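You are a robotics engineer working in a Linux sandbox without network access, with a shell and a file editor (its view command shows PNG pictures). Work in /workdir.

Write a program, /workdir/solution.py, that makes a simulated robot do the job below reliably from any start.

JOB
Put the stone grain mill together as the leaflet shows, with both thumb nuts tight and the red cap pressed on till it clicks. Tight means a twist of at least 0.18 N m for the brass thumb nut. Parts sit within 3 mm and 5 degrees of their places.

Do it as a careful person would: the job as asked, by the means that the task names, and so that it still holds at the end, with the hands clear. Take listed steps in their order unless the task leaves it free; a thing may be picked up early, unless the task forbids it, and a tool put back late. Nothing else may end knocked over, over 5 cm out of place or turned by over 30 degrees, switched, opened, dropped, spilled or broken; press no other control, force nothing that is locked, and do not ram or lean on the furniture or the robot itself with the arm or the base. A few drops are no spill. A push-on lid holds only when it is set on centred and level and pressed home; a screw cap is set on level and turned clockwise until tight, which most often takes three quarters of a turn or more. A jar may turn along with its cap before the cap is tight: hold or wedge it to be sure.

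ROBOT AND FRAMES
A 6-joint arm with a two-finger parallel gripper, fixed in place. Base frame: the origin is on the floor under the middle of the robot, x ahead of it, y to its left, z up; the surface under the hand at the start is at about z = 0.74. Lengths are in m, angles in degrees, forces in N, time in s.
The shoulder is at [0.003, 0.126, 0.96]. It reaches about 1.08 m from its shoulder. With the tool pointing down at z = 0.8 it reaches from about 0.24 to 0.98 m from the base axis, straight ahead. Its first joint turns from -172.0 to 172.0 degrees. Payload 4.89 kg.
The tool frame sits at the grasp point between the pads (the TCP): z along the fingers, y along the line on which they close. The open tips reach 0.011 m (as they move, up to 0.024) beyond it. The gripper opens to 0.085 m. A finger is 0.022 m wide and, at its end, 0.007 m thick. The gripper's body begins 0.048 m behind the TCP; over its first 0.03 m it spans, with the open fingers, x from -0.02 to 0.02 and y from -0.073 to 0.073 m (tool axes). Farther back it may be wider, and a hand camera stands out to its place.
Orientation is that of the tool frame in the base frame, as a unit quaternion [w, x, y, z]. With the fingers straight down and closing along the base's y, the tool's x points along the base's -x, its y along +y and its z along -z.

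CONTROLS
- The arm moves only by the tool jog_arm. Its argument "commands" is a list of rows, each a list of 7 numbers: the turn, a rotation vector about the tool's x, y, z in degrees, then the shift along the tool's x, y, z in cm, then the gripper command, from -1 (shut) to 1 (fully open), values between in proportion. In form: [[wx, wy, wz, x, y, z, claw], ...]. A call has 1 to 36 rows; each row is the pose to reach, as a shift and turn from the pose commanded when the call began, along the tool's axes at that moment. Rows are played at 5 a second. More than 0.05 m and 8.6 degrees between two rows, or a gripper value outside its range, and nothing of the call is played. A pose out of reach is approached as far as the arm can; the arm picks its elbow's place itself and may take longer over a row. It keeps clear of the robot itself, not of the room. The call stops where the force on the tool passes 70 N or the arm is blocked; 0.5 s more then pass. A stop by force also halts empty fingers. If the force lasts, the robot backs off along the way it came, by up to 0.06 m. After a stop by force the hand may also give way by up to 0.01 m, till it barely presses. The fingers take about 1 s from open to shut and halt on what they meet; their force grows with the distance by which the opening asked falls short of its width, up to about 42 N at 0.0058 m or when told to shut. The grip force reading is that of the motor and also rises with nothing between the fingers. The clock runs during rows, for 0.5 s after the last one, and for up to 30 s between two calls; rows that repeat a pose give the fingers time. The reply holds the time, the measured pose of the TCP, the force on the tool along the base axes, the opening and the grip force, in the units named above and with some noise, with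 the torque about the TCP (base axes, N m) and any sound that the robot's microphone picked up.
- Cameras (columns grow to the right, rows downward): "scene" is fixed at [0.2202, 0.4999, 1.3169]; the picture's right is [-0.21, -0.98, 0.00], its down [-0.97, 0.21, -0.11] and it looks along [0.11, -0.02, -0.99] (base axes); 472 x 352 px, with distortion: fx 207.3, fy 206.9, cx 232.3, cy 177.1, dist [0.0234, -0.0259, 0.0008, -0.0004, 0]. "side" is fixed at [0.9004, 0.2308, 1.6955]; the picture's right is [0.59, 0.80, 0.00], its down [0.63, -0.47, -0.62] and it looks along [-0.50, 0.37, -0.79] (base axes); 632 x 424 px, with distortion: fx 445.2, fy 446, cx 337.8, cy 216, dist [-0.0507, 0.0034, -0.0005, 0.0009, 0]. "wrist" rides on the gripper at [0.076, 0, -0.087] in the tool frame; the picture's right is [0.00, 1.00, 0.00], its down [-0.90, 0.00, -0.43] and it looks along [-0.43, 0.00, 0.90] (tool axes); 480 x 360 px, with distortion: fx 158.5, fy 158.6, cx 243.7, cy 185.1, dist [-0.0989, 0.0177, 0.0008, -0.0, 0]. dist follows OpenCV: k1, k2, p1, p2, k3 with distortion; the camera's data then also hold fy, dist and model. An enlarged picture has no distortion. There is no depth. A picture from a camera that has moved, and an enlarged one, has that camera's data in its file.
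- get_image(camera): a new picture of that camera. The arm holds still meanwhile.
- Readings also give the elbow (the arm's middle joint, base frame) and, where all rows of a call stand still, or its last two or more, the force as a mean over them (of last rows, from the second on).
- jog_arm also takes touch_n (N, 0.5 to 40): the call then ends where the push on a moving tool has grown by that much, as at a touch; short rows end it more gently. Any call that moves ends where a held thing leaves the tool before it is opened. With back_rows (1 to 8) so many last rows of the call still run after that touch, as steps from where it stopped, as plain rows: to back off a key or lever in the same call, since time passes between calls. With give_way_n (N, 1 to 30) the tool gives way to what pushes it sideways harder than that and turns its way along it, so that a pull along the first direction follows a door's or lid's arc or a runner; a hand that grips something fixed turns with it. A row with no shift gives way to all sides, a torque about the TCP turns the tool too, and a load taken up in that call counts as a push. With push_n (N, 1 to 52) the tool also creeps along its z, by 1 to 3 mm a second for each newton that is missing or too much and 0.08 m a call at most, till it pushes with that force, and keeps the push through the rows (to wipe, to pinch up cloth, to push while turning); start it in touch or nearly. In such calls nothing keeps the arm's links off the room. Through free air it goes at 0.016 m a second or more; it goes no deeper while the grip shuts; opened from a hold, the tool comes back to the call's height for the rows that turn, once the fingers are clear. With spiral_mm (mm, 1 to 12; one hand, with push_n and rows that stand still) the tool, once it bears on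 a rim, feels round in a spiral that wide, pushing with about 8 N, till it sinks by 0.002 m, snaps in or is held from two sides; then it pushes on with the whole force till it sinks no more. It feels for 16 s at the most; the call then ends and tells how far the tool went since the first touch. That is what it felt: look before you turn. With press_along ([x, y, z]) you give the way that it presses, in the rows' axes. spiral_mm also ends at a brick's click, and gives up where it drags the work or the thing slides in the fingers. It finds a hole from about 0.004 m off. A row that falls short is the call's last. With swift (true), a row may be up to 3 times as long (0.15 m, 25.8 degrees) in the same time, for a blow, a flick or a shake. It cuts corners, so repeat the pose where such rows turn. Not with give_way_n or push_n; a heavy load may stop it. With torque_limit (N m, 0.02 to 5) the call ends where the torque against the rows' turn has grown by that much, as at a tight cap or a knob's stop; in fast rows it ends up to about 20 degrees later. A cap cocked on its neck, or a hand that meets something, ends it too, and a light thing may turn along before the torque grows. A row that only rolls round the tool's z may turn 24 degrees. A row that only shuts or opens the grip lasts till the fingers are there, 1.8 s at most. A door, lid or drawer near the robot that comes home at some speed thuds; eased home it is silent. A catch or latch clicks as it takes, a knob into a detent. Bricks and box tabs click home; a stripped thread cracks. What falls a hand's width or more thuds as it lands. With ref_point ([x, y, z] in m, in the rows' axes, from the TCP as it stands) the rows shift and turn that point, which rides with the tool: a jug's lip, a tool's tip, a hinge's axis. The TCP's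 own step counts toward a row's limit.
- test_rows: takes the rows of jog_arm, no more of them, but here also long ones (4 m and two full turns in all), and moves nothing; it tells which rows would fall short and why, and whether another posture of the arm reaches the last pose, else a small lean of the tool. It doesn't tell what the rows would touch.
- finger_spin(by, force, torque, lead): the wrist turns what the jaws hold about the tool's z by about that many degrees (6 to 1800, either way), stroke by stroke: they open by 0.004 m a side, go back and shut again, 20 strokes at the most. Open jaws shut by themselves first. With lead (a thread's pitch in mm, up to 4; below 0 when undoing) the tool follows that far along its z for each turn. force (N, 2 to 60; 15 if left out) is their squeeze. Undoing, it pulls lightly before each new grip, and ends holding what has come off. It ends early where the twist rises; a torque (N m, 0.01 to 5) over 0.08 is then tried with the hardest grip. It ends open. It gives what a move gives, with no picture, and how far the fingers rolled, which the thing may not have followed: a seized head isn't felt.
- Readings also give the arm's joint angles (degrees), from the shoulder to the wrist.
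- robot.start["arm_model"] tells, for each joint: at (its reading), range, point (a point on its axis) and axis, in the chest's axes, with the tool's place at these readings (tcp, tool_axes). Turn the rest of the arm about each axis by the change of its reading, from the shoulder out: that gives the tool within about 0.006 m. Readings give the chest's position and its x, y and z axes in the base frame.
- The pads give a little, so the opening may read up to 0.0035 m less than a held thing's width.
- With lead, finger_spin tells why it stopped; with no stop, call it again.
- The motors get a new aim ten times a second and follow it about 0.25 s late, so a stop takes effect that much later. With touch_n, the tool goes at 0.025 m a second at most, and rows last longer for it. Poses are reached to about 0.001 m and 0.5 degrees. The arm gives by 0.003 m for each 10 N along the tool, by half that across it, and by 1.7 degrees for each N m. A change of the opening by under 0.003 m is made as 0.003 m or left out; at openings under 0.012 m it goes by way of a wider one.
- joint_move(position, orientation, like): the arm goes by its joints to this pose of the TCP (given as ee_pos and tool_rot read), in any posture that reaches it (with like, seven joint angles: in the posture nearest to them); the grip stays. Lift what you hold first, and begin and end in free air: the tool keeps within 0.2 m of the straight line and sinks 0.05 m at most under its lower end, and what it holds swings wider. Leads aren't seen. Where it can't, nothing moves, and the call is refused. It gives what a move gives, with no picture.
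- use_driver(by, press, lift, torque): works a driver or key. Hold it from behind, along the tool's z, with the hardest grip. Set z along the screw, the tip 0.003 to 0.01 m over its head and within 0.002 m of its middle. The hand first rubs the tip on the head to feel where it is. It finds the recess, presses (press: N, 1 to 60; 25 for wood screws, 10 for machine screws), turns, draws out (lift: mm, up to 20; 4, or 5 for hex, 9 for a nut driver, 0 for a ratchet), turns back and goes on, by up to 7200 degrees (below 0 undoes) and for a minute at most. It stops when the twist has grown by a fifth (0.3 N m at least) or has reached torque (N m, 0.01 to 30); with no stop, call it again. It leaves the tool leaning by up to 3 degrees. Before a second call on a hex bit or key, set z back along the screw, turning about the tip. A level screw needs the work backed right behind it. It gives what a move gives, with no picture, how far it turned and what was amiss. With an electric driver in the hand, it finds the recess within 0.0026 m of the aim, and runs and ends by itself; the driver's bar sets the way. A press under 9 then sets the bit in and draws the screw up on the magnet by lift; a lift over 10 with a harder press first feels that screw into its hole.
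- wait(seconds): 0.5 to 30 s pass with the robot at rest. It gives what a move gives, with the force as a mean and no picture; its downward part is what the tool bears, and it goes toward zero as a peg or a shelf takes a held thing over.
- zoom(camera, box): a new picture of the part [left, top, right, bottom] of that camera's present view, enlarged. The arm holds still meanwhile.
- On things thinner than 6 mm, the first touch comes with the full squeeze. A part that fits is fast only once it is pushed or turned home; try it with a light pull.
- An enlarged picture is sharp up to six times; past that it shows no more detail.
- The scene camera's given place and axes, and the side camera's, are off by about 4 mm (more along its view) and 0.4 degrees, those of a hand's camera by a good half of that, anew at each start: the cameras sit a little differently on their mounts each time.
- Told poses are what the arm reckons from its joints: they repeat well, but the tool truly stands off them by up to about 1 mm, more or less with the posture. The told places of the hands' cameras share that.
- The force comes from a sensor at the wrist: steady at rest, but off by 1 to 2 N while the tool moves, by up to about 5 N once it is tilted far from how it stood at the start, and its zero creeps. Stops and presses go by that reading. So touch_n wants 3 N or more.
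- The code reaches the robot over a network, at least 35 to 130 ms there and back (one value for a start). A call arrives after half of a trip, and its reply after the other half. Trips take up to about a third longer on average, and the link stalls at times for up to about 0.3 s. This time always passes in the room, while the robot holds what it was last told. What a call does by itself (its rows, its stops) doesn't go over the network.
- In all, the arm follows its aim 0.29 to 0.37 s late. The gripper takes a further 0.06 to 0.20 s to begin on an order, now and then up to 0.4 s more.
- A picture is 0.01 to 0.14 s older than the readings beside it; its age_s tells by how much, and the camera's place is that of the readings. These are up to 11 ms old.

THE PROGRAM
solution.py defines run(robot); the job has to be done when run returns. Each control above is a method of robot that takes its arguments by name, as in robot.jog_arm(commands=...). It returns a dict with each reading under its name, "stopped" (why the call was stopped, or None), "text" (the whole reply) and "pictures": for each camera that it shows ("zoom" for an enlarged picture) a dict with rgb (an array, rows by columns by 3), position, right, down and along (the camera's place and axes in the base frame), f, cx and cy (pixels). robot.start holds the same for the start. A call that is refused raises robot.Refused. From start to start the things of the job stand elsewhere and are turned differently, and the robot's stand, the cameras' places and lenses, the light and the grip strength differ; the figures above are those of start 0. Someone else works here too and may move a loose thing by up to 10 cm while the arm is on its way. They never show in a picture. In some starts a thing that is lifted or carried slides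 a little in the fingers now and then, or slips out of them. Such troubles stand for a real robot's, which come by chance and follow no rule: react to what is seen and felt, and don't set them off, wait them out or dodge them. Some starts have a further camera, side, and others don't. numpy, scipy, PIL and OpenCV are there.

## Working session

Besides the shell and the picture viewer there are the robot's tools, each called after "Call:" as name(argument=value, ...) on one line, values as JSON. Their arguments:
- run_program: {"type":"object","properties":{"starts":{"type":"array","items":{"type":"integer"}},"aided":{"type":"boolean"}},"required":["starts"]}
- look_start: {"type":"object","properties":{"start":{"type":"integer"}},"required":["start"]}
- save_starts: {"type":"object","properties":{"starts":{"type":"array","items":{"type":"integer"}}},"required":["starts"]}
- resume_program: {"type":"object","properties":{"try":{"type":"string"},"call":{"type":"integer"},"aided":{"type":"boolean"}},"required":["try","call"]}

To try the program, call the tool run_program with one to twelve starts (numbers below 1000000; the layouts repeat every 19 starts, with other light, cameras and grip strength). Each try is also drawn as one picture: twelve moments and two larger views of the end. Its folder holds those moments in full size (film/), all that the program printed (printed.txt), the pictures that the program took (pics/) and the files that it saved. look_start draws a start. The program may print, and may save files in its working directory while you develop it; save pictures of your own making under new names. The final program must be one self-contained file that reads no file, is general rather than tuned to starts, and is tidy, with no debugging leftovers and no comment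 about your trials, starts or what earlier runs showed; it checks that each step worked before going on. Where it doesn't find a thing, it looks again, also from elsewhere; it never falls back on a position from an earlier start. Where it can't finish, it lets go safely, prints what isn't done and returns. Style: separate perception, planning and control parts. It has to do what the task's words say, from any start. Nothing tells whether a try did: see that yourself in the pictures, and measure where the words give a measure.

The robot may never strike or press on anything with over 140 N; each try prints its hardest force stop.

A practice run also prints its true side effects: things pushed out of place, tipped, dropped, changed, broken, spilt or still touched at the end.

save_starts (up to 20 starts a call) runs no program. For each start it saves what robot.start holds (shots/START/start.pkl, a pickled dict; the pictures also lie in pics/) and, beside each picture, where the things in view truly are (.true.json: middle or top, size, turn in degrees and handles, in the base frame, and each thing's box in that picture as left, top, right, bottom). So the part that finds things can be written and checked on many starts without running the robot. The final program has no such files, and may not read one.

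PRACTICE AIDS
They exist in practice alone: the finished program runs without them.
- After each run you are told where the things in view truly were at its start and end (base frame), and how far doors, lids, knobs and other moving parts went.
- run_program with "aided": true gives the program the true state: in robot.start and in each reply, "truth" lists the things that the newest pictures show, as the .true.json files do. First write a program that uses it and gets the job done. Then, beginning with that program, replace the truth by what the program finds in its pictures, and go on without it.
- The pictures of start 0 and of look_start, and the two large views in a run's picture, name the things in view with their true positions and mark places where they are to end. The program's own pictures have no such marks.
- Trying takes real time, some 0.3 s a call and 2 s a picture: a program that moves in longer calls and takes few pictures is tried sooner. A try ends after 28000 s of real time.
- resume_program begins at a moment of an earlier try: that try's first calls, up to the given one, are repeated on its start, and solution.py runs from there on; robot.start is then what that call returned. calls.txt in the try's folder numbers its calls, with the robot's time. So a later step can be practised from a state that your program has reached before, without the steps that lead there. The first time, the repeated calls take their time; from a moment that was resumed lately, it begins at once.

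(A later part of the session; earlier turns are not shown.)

```bash
cd /workdir; grep -n "" runs/035_start143/log.txt | awk '/do \[.thumb nut/{f=1} f' | grep "finger\|tool z\|INSPECT\|SETBACK\|^[0-9]*:do\|LOWER" | cut -c1-200 | head -50; grep -h "finger" runs/03[145]*/log.txt | grep "#.* finger" | sed 's/.*1.25, 0.28\] //; s/ at F.*//' | sed 's/[0-9]\+/N/g' | sort | uniq -c
```

```text
274:do ['thumb nut'] #521 t=1040
288:  LOWER thumb nut gap 0.4 in stand [ 67.89  -0.03 191.89] yaw 179.9 tilt 0.4 F [0.1 0.2 1.2]
292:  INSPECT thumb nut [ 0.03  0.04  7.47  0.25 -0.66 -0.31]
295:    #561 finger [1800, 25, 1.25, 0.28] None at F=[ 0.07 -0.19  0.35] T=[-0.02 -0.03  0.05] w=41.6 
296:      tool z 217.17381919596025 ['fingers rolled: 1180.0']
300:  INSPECT thumb nut [ 0.2  -0.25  3.1  -0.14 -0.67 -0.09]
303:    #573 finger [1800, 25, 1.25, 0.28] None at F=[0.19 0.03 0.27] T=[0.   0.01 0.05] w=41.6 
304:      tool z 212.4738191959602 ['fingers rolled: 900.0']
308:  INSPECT thumb nut [ 0.2  -0.35 -0.23 -0.31 -0.68  0.96]
311:    #586 finger [1800, 25, 1.25, 0.28] None at F=[0.5  0.35 0.  ] T=[-0.08  0.04  0.03] w=41.6 
312:      tool z 211.67381919596028 ['fingers rolled: 477.0']
316:  INSPECT thumb nut [ 0.15 -0.15  0.12 -0.42 -0.66  0.15]
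319:    #599 finger [1800, 25, 1.25, 0.28] the twist at the wrist rose to the torque asked for at F=[0.02 0.2  0.8 ] T=[-0.03 -0.02  0.05] w=42.0 
320:      tool z 213.07381919596025 ['fingers rolled: 1.0']
324:  INSPECT thumb nut [ 0.09 -0.11 -0.03 -0.51 -0.3   0.11]
326:do ['thumb nut'] #605 t=1357
340:  LOWER thumb nut gap -0.5 in stand [-68.16  -0.03 190.98] yaw 89.9 tilt 0.3 F [-0.1  0.7  0.7]
344:  INSPECT thumb nut [-0.08 -0.13  7.45 -0.15  0.15 -0.16]
347:    #648 finger [1800, 25, 1.25, 0.28] None at F=[-0.34 -0.07  0.12] T=[ 0.03 -0.05  0.06] w=41.6 
348:      tool z 218.4738191959602 ['fingers rolled: 1090.0']
352:  INSPECT thumb nut [ 0.13  0.04  3.7   0.13 -0.33 -0.09]
355:    #660 finger [1800, 25, 1.25, 0.28] None at F=[0.24 0.54 0.41] T=[-0.11  0.03  0.06] w=42.0 
356:      tool z 214.3738191959602 ['fingers rolled: 910.0']
360:  INSPECT thumb nut [-0.02  0.04  0.42  0.23  0.1  -0.14]
363:    #672 finger [1800, 25, 1.25, 0.28] None at F=[ 0.47 -0.3   0.6 ] T=[0.02 0.02 0.04] w=42.4 
364:      tool z 211.77381919596027 ['fingers rolled: 649.0']
368:  INSPECT thumb nut [-0.19 -0.12 -0.02 -0.52  0.57  0.06]
371:    #685 finger [1800, 25, 1.25, 0.28] None at F=[ 0.24 -0.37  0.25] T=[ 0.04 -0.04  0.04] w=41.6 
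372:      tool z 211.17381919596022 ['fingers rolled: 592.0']
376:  INSPECT thumb nut [-0.01 -0.03 -0.26 -0.39  0.33 -0.04]
379:    #698 finger [1800, 25, 1.25, 0.28] None at F=[ 0.17 -0.27  0.24] T=[ 0.03 -0.01  0.04] w=41.6 
380:      tool z 211.77381919596027 ['fingers rolled: 671.0']
384:  INSPECT thumb nut [-0.08 -0.34 -0.78  0.36 -0.07 -0.15]
387:    #711 finger [1800, 25, 1.25, 0.28] None at F=[-0.03 -0.23  0.37] T=[ 0.02 -0.12  0.05] w=41.2 
388:      tool z 211.17381919596022 ['fingers rolled: 731.0']
392:  INSPECT thumb nut [ 0.    0.12 -0.1   0.35  0.06  0.03]
395:    #724 finger [1800, 25, 1.25, 0.28] None at F=[ 0.13 -0.46  0.57] T=[ 0.08 -0.01  0.06] w=41.6 
396:      tool z 211.87381919596027 ['fingers rolled: 481.0']
400:  INSPECT thumb nut [-0.25  0.03  0.14  0.01  0.64 -0.11]
403:    #737 finger [1800, 25, 1.25, 0.28] None at F=[ 0.45 -0.07  0.28] T=[0.06 0.01 0.04] w=42.0 
404:      tool z 211.87381919596027 ['fingers rolled: 841.0']
405:!!! SETBACK the thumb nut doesn't go home #738
406:do ['thumb nut'] #739 t=2061
410:  INSPECT thumb nut [-0.09  0.03 -0.39  0.38  0.26  0.12]
413:    #749 finger [1800, 25, 1.25, 0.28] None at F=[0.21 0.12 0.44] T=[ 0.02 -0.03  0.04] w=41.2 
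414:      tool z 212.27381919596021 ['fingers rolled: 502.0']
418:  INSPECT thumb nut [-0.12 -0.14 -0.58  0.09 -0.02 -0.1 ]
421:    #762 finger [1800, 25, 1.25, 0.28] the twist at the wrist rose to the torque asked for at F=[ 0.51 -0.41  0.02] T=[0.12 0.   0.05] w=41.6 
422:      tool z 212.67381919596028 ['fingers rolled: 27.0']
426:  INSPECT thumb nut [-0.17  0.01 -0.13 -0.14  0.76  0.08]
    121 None
     52 the twist at the wrist rose to the torque asked for
```

```bash
cd /workdir; wc -l src/*.py; cat src/h_arm.py src/i_worker.py
```

```text
    10 src/0_head.py
   202 src/a_geometry.py
   210 src/b_shapes.py
   221 src/c_vision.py
   158 src/d_search.py
   355 src/e_scene.py
   114 src/f_kinematics.py
   506 src/g_planner.py
   109 src/h_arm.py
   282 src/i_worker.py
   217 src/j_job.py
  2384 total


# ======================================================================================
# Control: the arm and its camera
# ======================================================================================

class Setback(Exception):
    """Something didn't work, though it may on another try."""


class Dropped(Setback):
    """The held part has left the fingers."""


class Arm:
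    """Follows poses. It keeps the latest readings, the pose last commanded and the opening last asked."""

    # The smallest shift and turn that the arm makes along and about the tool's axes.
    NOTCH, TURN_NOTCH = 0.78 * MM, 0.45 * DEGREE

    def __init__(self, robot):
        self.robot, self.reading = robot, robot.start
        self.aim, self.opening, self.loaded, self.clicked = self.pose, OPEN, False, False
        self.lens = robot.start["pictures"]["wrist"]
        self.mount = inv(self.pose) @ camera_pose(self.lens)

    @property
    def pose(self):
        pose = shift(*self.reading["ee_pos"])
        pose[:3, :3] = Rotation.from_quat(np.roll(self.reading["tool_rot"], -1)).as_matrix()
        return pose

    @property
    def width(self):
        return self.reading["grip_width"]

    @property
    def force(self):
        return np.array(self.reading.get("mean force", self.reading["ft_force"]))

    def _call(self, control, **arguments):
        try:
            return getattr(self.robot, control)(**arguments)
        except self.robot.Refused as refusal:
            raise Setback(f"the robot refused a call: {refusal}") from refusal

    def _row(self, pose):
        step = step_between(self.aim, pose)
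        return [*(step[3:] / DEGREE).tolist(), *(step[:3] * 100).tolist(), float(2 * self.opening / OPEN - 1)]

    def follow(self, poses, rest=2, **guard):
        """Move through the poses and rest there for some rows; False if the move was stopped on the way."""
        for first in range(0, len(poses), 36 - rest):
            rows = poses[first:first + 36 - rest]
            rows += rows[-1:] * (rest if first + len(rows) == len(poses) else 0)
            self.reading = self._call("jog_arm", commands=[self._row(pose) for pose in rows], **guard)
            self.clicked |= any(sound in self.reading["text"] for sound in ("click", "snap"))
            stop = self.reading["stopped"] or ""
            arrived = not stop and norm((self.pose - rows[-1])[:3, 3]) < 0.02
            self.aim = rows[-1] if arrived else self.pose
            if self.loaded and ("left the tool" in stop or self.width < 1.5 * MM):
                raise Dropped("the part has slipped out of the fingers")
            if not arrived:
                return False
        return True

    def glide(self, goal, gap=0.03, **options):
        return self.follow(straight(self.aim, goal, gap), **options)

    def slide(self, offset, gap=15 * MM, **options):
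        return self.glide(shift(*offset) @ self.aim, gap, **options)

    def trim(self, goal, point):
        """From very near the goal, bring a point that rides with the tool as close to its place as the arm can."""
        for may_turn in (True, False, False):
            turning = np.round(step_between(self.pose, goal)[3:] / self.TURN_NOTCH) * self.TURN_NOTCH * may_turn
            miss = carry(inv(self.pose) @ goal, point) - carry(nudge([0, 0, 0, *turning]), point)
            step = np.r_[np.round(miss / self.NOTCH) * self.NOTCH, turning]
            if not step.any():
                break
            self.follow([self.aim @ nudge(step)])
        self.aim = self.pose

    def set_opening(self, opening):
        if opening != self.opening:
            self.opening, self.loaded = opening, False
            self.follow([self.aim], rest=4)

    def spin(self, **turning):
        """Turn what is between the fingers, stroke by stroke; why that ended early, if it did."""
        self.reading = self._call("finger_spin", **turning)
        self.aim, self.opening = self.pose, min(self.width, OPEN)
        return self.reading["stopped"]

    def picture(self, point, radius):
        """An enlarged picture from the hand's camera that takes in a ball around the point."""
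        x, y, depth = carry(inv(self.pose @ self.mount), point)
        half = max(radius / max(depth, 0.03), 0.19) * np.array([4 / 3, 1])
        corners = np.array([x, y]) / max(depth, 0.03) + [-half, half]
        squares = np.minimum(np.sum(corners ** 2, axis=1, keepdims=True), 4)
        corners *= 1 + self.lens["dist"][0] * squares + self.lens["dist"][1] * squares ** 2
        low, high = corners * self.lens["f"] + [self.lens["cx"], self.lens["cy"]]
        size = np.array(self.lens["rgb"].shape[1::-1])
        span = np.minimum(high - low, size)
        low = np.clip(low, 0, size - span)
        box = np.r_[low, low + span].astype(int).tolist()
        picture = self._call("zoom", camera="wrist", box=box)["pictures"]["zoom"]
        # The camera's place is reckoned from the TCP's, so that the two agree in every posture.
        return {**picture, "position": self.pose[:3, 3] - camera_pose(picture)[:3, :3] @ inv(self.mount)[:3, 3]}


# ======================================================================================
# Control: looking, picking up and setting down
# ======================================================================================

class Worker:
    """The arm at work in the scene."""

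    ATTEMPTS = 8
    # Where, in notches of the arm across the way in, a part is tried if it doesn't go in at once.
    PROBES = sorted((probe for probe in grid(range(-2, 3), range(-2, 3)) if 0 < norm(probe) < 2.5), key=norm)

    def __init__(self, robot):
        self.arm, self.scene, self.kinematics = Arm(robot), Scene(), Kinematics(robot.start)
        self.planner = Planner(self.kinematics, self.scene, self.arm)
        self.router = Router(self.kinematics, self.scene, self.arm)
        self.held = self.hold = self.grip = None
        self.setback, self.setbacks_in_hand = None, 0

    def persist(self, action, *arguments):
        """Carry out an action, and begin it anew after each setback."""
        for _ in range(self.ATTEMPTS):
            try:
                if self.setback:
                    self.regroup()
                return action(*arguments)
            except Setback as setback:
                self.setback = setback
        raise self.setback

    def regroup(self):
        """After a setback, note what has become of the held part and draw back into free air."""
        setback, self.setback = self.setback, None
        self.setbacks_in_hand += 1
        if self.held and (self.held is self.scene.stand or isinstance(setback, Dropped)):
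            self.let_go().lose()
        self.rise()

    def travel(self, goal):
        route = self.router.route(goal)
        if route is None:
            raise Setback("there is no clear way for the arm")
        flight, descent = route
        self.arm.aim = self.arm.pose
        if not (self.arm.follow(flight) and self.arm.follow(descent, touch_n=10)):
            raise Setback(f"the arm was stopped on its way: {self.arm.reading['stopped']}")

    def rise(self, height=0.0):
        """Lift a held part clear of the mill, or the empty hand a little and on to that height above the board."""
        arm = self.arm
        arm.aim = arm.pose
        if self.held:
            for offset in self.planner.way_clear(self.held):
                if offset.any() and not arm.slide(self.router.within_reach(offset), touch_n=8):
                    raise Setback(f"the {self.abandon().model.name} doesn't come free")
        else:
            arm.slide(self.router.within_reach(max(height - self.router.headroom(arm.pose), self.planner.HOVER) * UP))

    def look(self, point, radius, at_held=False):
        blockers = [(hand_body(self.arm.width), self.arm.pose)]
        blockers += solids_of([self.held]) if self.held and not at_held else []
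        return View(self.arm.picture(point, radius), self.scene.camera, blockers)

    def look_from_above(self, spots, height, radius):
        """Views of (target, way of looking, way that is down in the picture) spots, as far as they can be had."""
        views = []
        for target, way, down in spots:
            pose = self.router.viewpoint(target, height, way, down)
            if pose is not None and self.router.route(pose):
                self.travel(pose)
                views.append(self.look(target, radius))
        if not views:
            raise Setback("no place is found to look from")
        return views

    def look_around(self, target, yaws, height, radius):
        outwards = unit((target - self.kinematics.root) * [1, 1, 0])
        downs = [carry(turn("z", yaw), outwards) for yaw in yaws]
        return self.look_from_above([(target, unit(-UP - 0.35 * np.cos(2.8 * index + 1) * down), down)
                                     for index, down in enumerate(downs)], height, radius)

    def sweep_board(self, offset=0.0):
        board = self.scene.board.pose
        rows = [([-0.3, -0.1, 0.1, 0.3], -0.05, 0.4, 0.21), ([0.27, 0, -0.27], 0.13, 0.45, 0.28)]
        return [view for places, y, height, radius in rows for view in self.look_from_above(
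            [(carry(board, np.array([x + offset, y - offset, 0])), -UP, board[:3, 1]) for x in places], height, radius)]

    def look_closely(self, tool, thing, focus, radius, frame):
        """Views from near a tool pose of a thing round a focus; each takes in the frame, a (point, radius) ball."""
        views = []
        for pose in self.router.outlooks(tool, thing, focus, radius):
            self.travel(pose)
            views.append(self.look(*frame))
        if not views:
            raise Setback(f"no place is found from which to look at the {thing.model.name}")
        return views

    def survey(self):
        """Find the board, calibrate the camera on the stand, and find everything else."""
        scene, base, wide = self.scene, self.kinematics.root * [1, 1, 0], []
        outwards = unit((self.arm.pose[:3, 3] - base) * [1, 1, 0])
        scene.board.missing = scene.stand.missing = True
        self.rise(0.34)
        for yaws in ((35, 0, -35), (-70, -15, 15, 70), (105, 0, -105)):
            if scene.board.missing:
                ways = [carry(turn("z", yaw), outwards) for yaw in yaws]
                spots = [(base + 0.62 * way + scene.ground * UP, -UP, way) for way in ways]
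                wide += self.look_from_above(spots, 0.55, 1)
                scene.find_board(wide, base)
        if scene.board.missing:
            raise Setback("the board with the parts isn't found")
        views = self.sweep_board()
        scene.refit_board(views, 5)
        scene.search(views, [scene.stand])
        if not scene.stand.missing:
            scene.calibrate(self.look_around(scene.stand.middle - 0.02 * UP, (-130, -65, 0, 65, 130), 0.3, 0.115))
        if scene.stand.missing:
            raise Setback("the stand isn't found")
        scene.refit_board(views, 0)
        scene.find_leaflet(views + wide)
        if scene.leaflet.missing:
            scene.find_leaflet(views + self.sweep_board(-0.04))
        scene.search(views, [scene.holder])
        scene.search(views, scene.missing)

    def find_missing(self):
        """Look for whatever is missing: near its last place, then all over the board, then once more from elsewhere."""
        scene = self.scene
        if scene.stand.missing:
            self.rise(0.28)
        for thing in scene.missing:
            if thing.missing and thing.local is not None:
                last = thing.middle * [1, 1, 0] + scene.ground * UP
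                scene.search(self.look_around(last, (-60, 0, 60), 0.42, 0.22), scene.missing, last)
        for offset in (0.04, -0.04):
            if scene.missing:
                scene.search(self.sweep_board(offset), scene.missing)
            for thing in scene.missing:
                thing.tumbled = thing in scene.parts
        for thing in scene.missing:
            scene.doubts[thing.model].clear()
        if scene.stand.missing:
            raise Setback("the stand isn't found")

    def check_surroundings(self, point):
        if not self.scene.review(self.look(point, 1), point):
            raise Setback("things aren't where they were")

    def plan_transfer(self, thing, seat):
        transfer = self.planner.transfer(thing, seat)
        if transfer is None or transfer.blockers:
            raise Setback(f"there is no room to take the {thing.model.name}")
        return transfer

    def grasp(self, thing, seat):
        """Take hold of a thing so that it can go to the seat, after a close look at it and at what stands round it."""
        arm, hover, radius = self.arm, shift(z=self.planner.HOVER), thing.model.body.radius + 15 * MM
        arm.set_opening(OPEN)
        _, hold, pose, tool, *_ = self.plan_transfer(thing, seat)
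        views = self.look_closely(hover @ tool, thing, carry(pose, hold.at[:3, 3]), 2 * radius, (thing.middle, radius))
        if not self.scene.confirm(thing, views):
            raise Setback(f"the {thing.model.name} isn't where it was")
        _, hold, pose, tool, *_ = self.plan_transfer(thing, seat)
        arm.set_opening(hold.wide)
        self.travel(hover @ tool)
        arm.trim(hover @ tool, 0 * UP)
        self.check_surroundings(thing.middle)
        arm.glide(tool, touch_n=3)
        if norm((arm.pose - tool)[:3, 3]) > 2.5 * MM:
            raise Setback(f"the fingers met something on their way to the {thing.model.name}")
        arm.set_opening(0)
        if not max(hold.width - 4.5 * MM, 1.5 * MM) < arm.width < hold.width + 3 * MM:
            arm.set_opening(hold.wide)
            self.scene.doubt(thing)
            raise Setback(f"the fingers missed the {thing.model.name}")
        self.scene.doubts[thing.model].clear()
        thing.put(hold.centred(pose, arm.pose), arm)
        self.held, self.hold, self.grip = thing, hold, Grip(thing, arm.pose, hold.width)
        arm.loaded, self.setbacks_in_hand = True, 0

    def pick(self, thing, seat):
        self.grasp(thing, seat)
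        self.measure_held()
        self.rise()

    def measure_held(self):
        """See how the held part sits in the fingers; whether it has slid since the last look."""
        slid = self.grip.update([self.look(*ball, at_held=True) for ball in self.grip.sights], self.scene.hiding())
        if self.held.tumbled:
            raise Setback(f"the {self.held.model.name} isn't seen in the fingers")
        return slid

    def let_go(self, bearer=None):
        """Open the fingers; the thing that they held."""
        thing, self.held = self.held, None
        thing.put(thing.pose, bearer)
        thing.tumbled = thing.pose[2, 2] < 0.9
        self.arm.set_opening(self.hold.loose)
        return thing

    def abandon(self):
        """Lower the held part till it bears, however it sits in the fingers, and let go; the thing that was held."""
        self.arm.slide(-(self.router.headroom(self.arm.pose) + 30 * MM) * UP, 4 * MM, touch_n=4)
        thing = self.let_go()
        thing.lose()
        return thing

    def tool_for(self, seat):
        tool = self.planner.delivery(self.held, self.hold, seat)
        if tool is None:
            raise Setback(f"the {self.held.model.name} can't be brought to its place")
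        return tool

    def approach(self, seat):
        """Bring the held part over a seat, and see that all is as it was, there and in the fingers."""
        self.travel(seat.way[-1] @ self.tool_for(seat))
        self.check_surroundings(seat.poses[0][:3, 3])
        self.measure_held()

    def lower(self, seat):
        """Lower the held part into a seat till it bears, trying a little aside where it catches.

        A part that won't go the last few millimetres is left to settle by itself."""
        arm, part, tool, caught = self.arm, self.held, self.tool_for(seat), np.inf
        place, across = tool @ part.local, arm.NOTCH * np.array([np.cross(tool[:3, 1], UP), tool[:3, 1]])
        mouth = shift(z=5 * MM - self.planner.STANDOFF) @ seat.way[-1] @ tool
        self.travel(mouth)
        arm.trim(mouth, part.local[:3, 3])
        while True:
            arm.slide(((place - arm.aim @ part.local)[2, 3] - 2.5 * MM) * UP, 2 * MM, touch_n=5)
            short = (part.pose - place)[2, 3]
            if 1.8 * MM < short < caught - 2 * MM:
                slid = self.measure_held()
                short = caught = (part.pose - place)[2, 3]
                above = shift(z=short + 2 * MM) @ place @ inv(part.local) if slid else shift(z=2 * MM) @ arm.pose
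                probes = [np.zeros(2)] * slid + self.PROBES
            if short <= 1.8 * MM or short < 9 * MM and not probes:
                return
            if not probes:
                raise Setback(f"the {part.model.name} doesn't go down to its place")
            lifted = shift(z=2 * MM) @ arm.aim
            arm.follow([lifted, lifted, *straight(lifted, shift(*probes.pop(0) @ across) @ above, 5 * MM)])

    def set_down(self, seat):
        """Put the held part down in a waiting place: on the board, or in a hole of the holder."""
        holder = self.scene.holder
        if not holder.missing and holder not in seat.avoid:
            before, hole = holder.pose, seat.poses[0][:3, 3] + 16 * MM * UP
            above = seat.way[-1] @ self.tool_for(seat)
            if not self.scene.confirm(holder, self.look_closely(above, holder, hole, 35 * MM, (hole, 60 * MM))):
                raise Setback("the holder isn't where it was")
            seat = seat._replace(poses=[holder.pose @ inv(before) @ pose for pose in seat.poses])
        self.approach(seat)
        self.lower(seat)
        self.let_go()
        self.rise()

    def move_aside(self, thing, goal=None):
        """Make the first move that gets a thing out of the way or, if a goal is given, handier for that goal."""
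        move = self.planner.detour(thing, goal)
        if move is None:
            thing.tumbled, radius = True, thing.model.body.radius + 20 * MM
            seen = self.scene.confirm(thing, self.look_around(thing.middle, (-90, 0, 90), 0.27, radius))
            move = seen and self.planner.detour(thing, goal)
        if not move:
            self.scene.doubt(thing)
            raise Setback(f"no way is found to move the {thing.model.name}")
        self.pick(*move)
        self.set_down(move[1])

    def put_away(self):
        """Set the held part down in a waiting place or, if that can't be done, on any free spot."""
        if not self.held.tumbled and self.setbacks_in_hand < 4:
            for seat in self.planner.parkings(self.held):
                if self.planner.delivery(self.held, self.hold, seat) is not None:
                    return self.set_down(seat)
        tool = self.router.over_spot(self.held, self.planner.free_spots(self.held))
        if tool is not None and self.router.route(tool):
            self.travel(tool)
        self.abandon()
        return self.rise()
```

```bash
cd /workdir; cat src/j_job.py
```

```text
# ======================================================================================
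# Control: the job
# ======================================================================================

class Assembler(Worker):
    """Fits the parts to the mill."""

    NUT_PITCH, NUT_TORQUE = 1.25, 0.28

    def __init__(self, robot):
        super().__init__(robot)
        # The part that is on the mill for each step, and the steps whose part has been pushed, screwed or pressed fast.
        self.placed, self.fast = {}, set()

    def shift_stand(self):
        """Slide the stand, a stage at a time, if the work on it can't be done where it is."""
        stand, planner = self.scene.stand, self.planner
        for _ in range(20):
            seat = not planner.stand_suits(stand.pose) and planner.stand_stage()
            if not seat:
                break
            blockers = planner.transfer(stand, seat).blockers
            if blockers:
                self.move_aside(blockers[0])
            else:
                self.grasp(stand, seat)
                self.arm.glide(seat.poses[0] @ inv(stand.local), 4 * MM, touch_n=20)
                self.let_go().lose()
                self.find_missing()
        planner.stand_way = []

    def spares(self, step):
        """The loose parts that could serve for a step."""
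        return [thing for thing in self.scene.loose if thing.model is step.model and not thing.missing]

    def fetch(self, step):
        """Pick up a part for the step, first moving what is in its way, or the part itself, to a waiting place."""
        planner = self.planner
        for _ in range(8):
            seat = planner.seat(step)
            options = [(planner.transfer(thing, seat), thing) for thing in self.spares(step)]
            if not options:
                raise Setback(f"the {step.model.name} isn't found")
            transfer, thing = min(options, key=lambda option: option[0].cost if option[0] else np.inf)
            if transfer and not transfer.blockers:
                self.arm.set_opening(OPEN)
                self.line_up(step, transfer.give)
                return self.pick(thing, planner.seat(step))
            if transfer:
                self.move_aside(transfer.blockers[0])
            else:
                self.move_aside(thing, seat)
        raise Setback(f"no way is found to bring the {step.model.name} to its place")

    def confirm_stand(self, close):
        if not self.scene.confirm_stand(self.look(self.scene.stand.middle, 0.13), close):
            raise Setback("the mill isn't where it was")

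    def line_up(self, step, tool):
        """Look at the step's place on the mill from close by, with the hand turned as it will be there."""
        guide, focus = self.scene.fitted(step.guide), carry(self.scene.stand.pose, step.focus)
        above = self.planner.seat(step).way[-1] @ tool
        close = self.look_closely(above, guide, focus, step.radius, (focus, step.radius))
        self.confirm_stand(close)
        if guide.model is not STAND:
            self.scene.refine_guide(guide, close)

    def enter_drawer(self, step, seat):
        """Bring the flour catcher into its opening, as far as the fingers can go along."""
        arm, drawer, tool = self.arm, self.held, self.tool_for(seat)
        entry = [pose @ inv(drawer.local) for pose in drawer_entry(self.scene.stand.pose @ step.place)]
        self.travel(seat.way[-1] @ tool)
        if arm.glide(entry[0], touch_n=5):
            arm.trim(entry[0], carry(drawer.local, DRAWER_CORNER))
            arm.follow([row for pair in zip(entry, entry[1:]) for row in straight(*pair, 2 * MM, 2) + [pair[1]] * 2])
            arm.glide(tool, 3 * MM, touch_n=3)
        if norm((tool - arm.pose)[:3, 3]) > 20 * MM:
            raise Setback("the flour catcher doesn't go in")

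    def place(self, step):
        """Bring the held part to the mill and leave it there. One that slips out over its place may yet be in it."""
        part, seat = self.held, self.planner.seat(step)
        self.arm.clicked = False
        try:
            self.approach(seat)
            if step.model is DRAWER:
                self.enter_drawer(step, seat)
            else:
                self.lower(seat)
            if step.model is CAP and self.press(15):
                self.fast.add(step)
        except Dropped:
            if norm((part.pose - seat.poses[0])[:2, 3]) > (45 * MM if step.model is DRAWER else 10 * MM):
                raise
        self.placed[step] = self.let_go(self.scene.stand)
        left = {DRAWER: step.way_left(part.local), NUT: step.drop * MM}.get(step.model, 0)
        part.local = shift(*left * step.way_out) @ step.place @ turn("z", heading(part.local))
        self.rise((step.entry + 10) * MM)

    def inspect(self, step):
        """Look at the step's part on the mill, and give its pose. One that sits amiss counts as loose again."""
        scene, part = self.scene, self.placed[step]
        radius = part.model.body.radius + 15 * MM
        views = self.look_closely(self.arm.pose, part, part.middle, 2 * radius, (part.middle, radius))
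        for last_look in (False, True):
            views += self.look_around(part.middle, (-90, 0, 90), 0.27, radius) if last_look else []
            self.confirm_stand(views)
            find = scene.find_fitted(part, views, step.way_out)
            local = inv(scene.stand.pose) @ find.pose
            if find.plainness > (0.42 if step.model is DRAWER else 0.53 - 0.05 * last_look) and step.takes(local):
                part.local = shift(*(step.way_left(local) - step.way_left(part.local)) * step.way_out) @ part.local
                return find.pose
        if step not in self.fast:
            self.placed.pop(step).lose()
        raise Setback(f"the {part.model.name} isn't seen in its place")

    def push_drawer(self, step, _):
        """Push the flour catcher home with the shut fingertips."""
        arm, drawer, home = self.arm, self.scene.drawer, self.planner.pushing(step)
        if home is None:
            raise Setback("the knob of the flour catcher can't be reached")
        way, out = self.scene.stand.pose[:3, 1], step.way_left(drawer.local) + 6 * MM
        arm.set_opening(0)
        self.travel(shift(*40 * MM * UP - out * way) @ home)
        if arm.slide(-40 * MM * UP, touch_n=4):
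            arm.slide(out * way, 2 * MM, touch_n=3)
            drawer.local = step.place @ shift(y=(arm.pose - home)[:3, 3] @ way)
            self.fast.add(step)
            arm.slide(-6 * MM * way)
        self.rise()

    def spin_nut(self, step, pose):
        """Spin a nut that sits on its post down, for a while or till it is tight."""
        arm, hold = self.arm, HOLDS[NUT][0]
        tool = self.planner.over(pose, hold, self.placed[step])
        if tool is None:
            raise Setback("the thumb nut can't be reached from above")
        arm.set_opening(hold.wide)
        self.travel(shift(z=20 * MM) @ tool)
        arm.trim(shift(z=20 * MM) @ tool, 0 * UP)
        if not arm.glide(tool, touch_n=3):
            raise Setback("the fingers met something on their way to the thumb nut")
        stop = arm.spin(by=1800, force=25, lead=self.NUT_PITCH, torque=self.NUT_TORQUE)
        if "torque asked" in (stop or ""):
            self.fast.add(step)
        self.rise()

    def press(self, force):
        """Press straight down with a force, unless there has been a click already; whether there has been one."""
        if not self.arm.clicked:
            self.arm.slide(-(4 + 0.4 * force) * MM * UP, MM, touch_n=force)
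            self.arm.slide(0.3 * MM * (self.arm.force[2] - 2) * UP)
        return self.arm.clicked

    def press_cap(self, step, pose):
        """Press the cap on with the shut fingertips."""
        tool = self.planner.over(pose, Hold(0, 0, 15, 0, 0), self.placed[step])
        if tool is None:
            raise Setback("the red cap can't be reached from above")
        self.arm.set_opening(0)
        self.travel(shift(z=20 * MM) @ tool)
        self.arm.glide(tool, 2 * MM, touch_n=3)
        if not (self.press(20) or self.press(36)):
            raise Setback("the red cap doesn't click")
        self.fast.add(step)
        self.rise()

    def do(self, step):
        """Carry out one step of the leaflet, or what is left of it after a setback."""
        if self.held and (self.held.model is not step.model or self.held.tumbled or self.setbacks_in_hand > 1):
            self.put_away()
        self.find_missing()
        for part in self.spares(step):
            if step.takes(inv(self.scene.stand.pose) @ part.pose):
                part.put(part.pose, self.scene.stand)
                self.placed[step] = part
        if self.held:
            self.line_up(step, self.tool_for(self.planner.seat(step)))
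        elif step not in self.placed:
            if not self.placed:
                self.shift_stand()
            self.fetch(step)
        if self.held:
            self.place(step)
        finish = {DRAWER: self.push_drawer, NUT: self.spin_nut, CAP: self.press_cap}.get(step.model)
        for _ in range(8):
            pose = self.inspect(step)
            if not finish or step in self.fast and step.way_left(self.placed[step].local) < 2 * MM:
                return
            finish(step, pose)
        raise Setback(f"the {step.model.name} doesn't go home")

    def withdraw(self):
        """Put down whatever is still held, and draw the hand back."""
        if self.held:
            self.put_away()
        self.rise(0.3)

    def assemble(self):
        steps = list(STEPS)
        try:
            self.persist(self.survey)
            while steps:
                self.persist(self.do, steps[0])
                steps.pop(0)
        except Setback as setback:
            print(f"Not done: {', '.join(step.model.name for step in steps)}; {setback}.")
        try:
            self.persist(self.withdraw)
        except Setback as setback:
            print(f"Not done: drawing the hand back; {setback}.")


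def run(robot):
    Assembler(robot).assemble()
```

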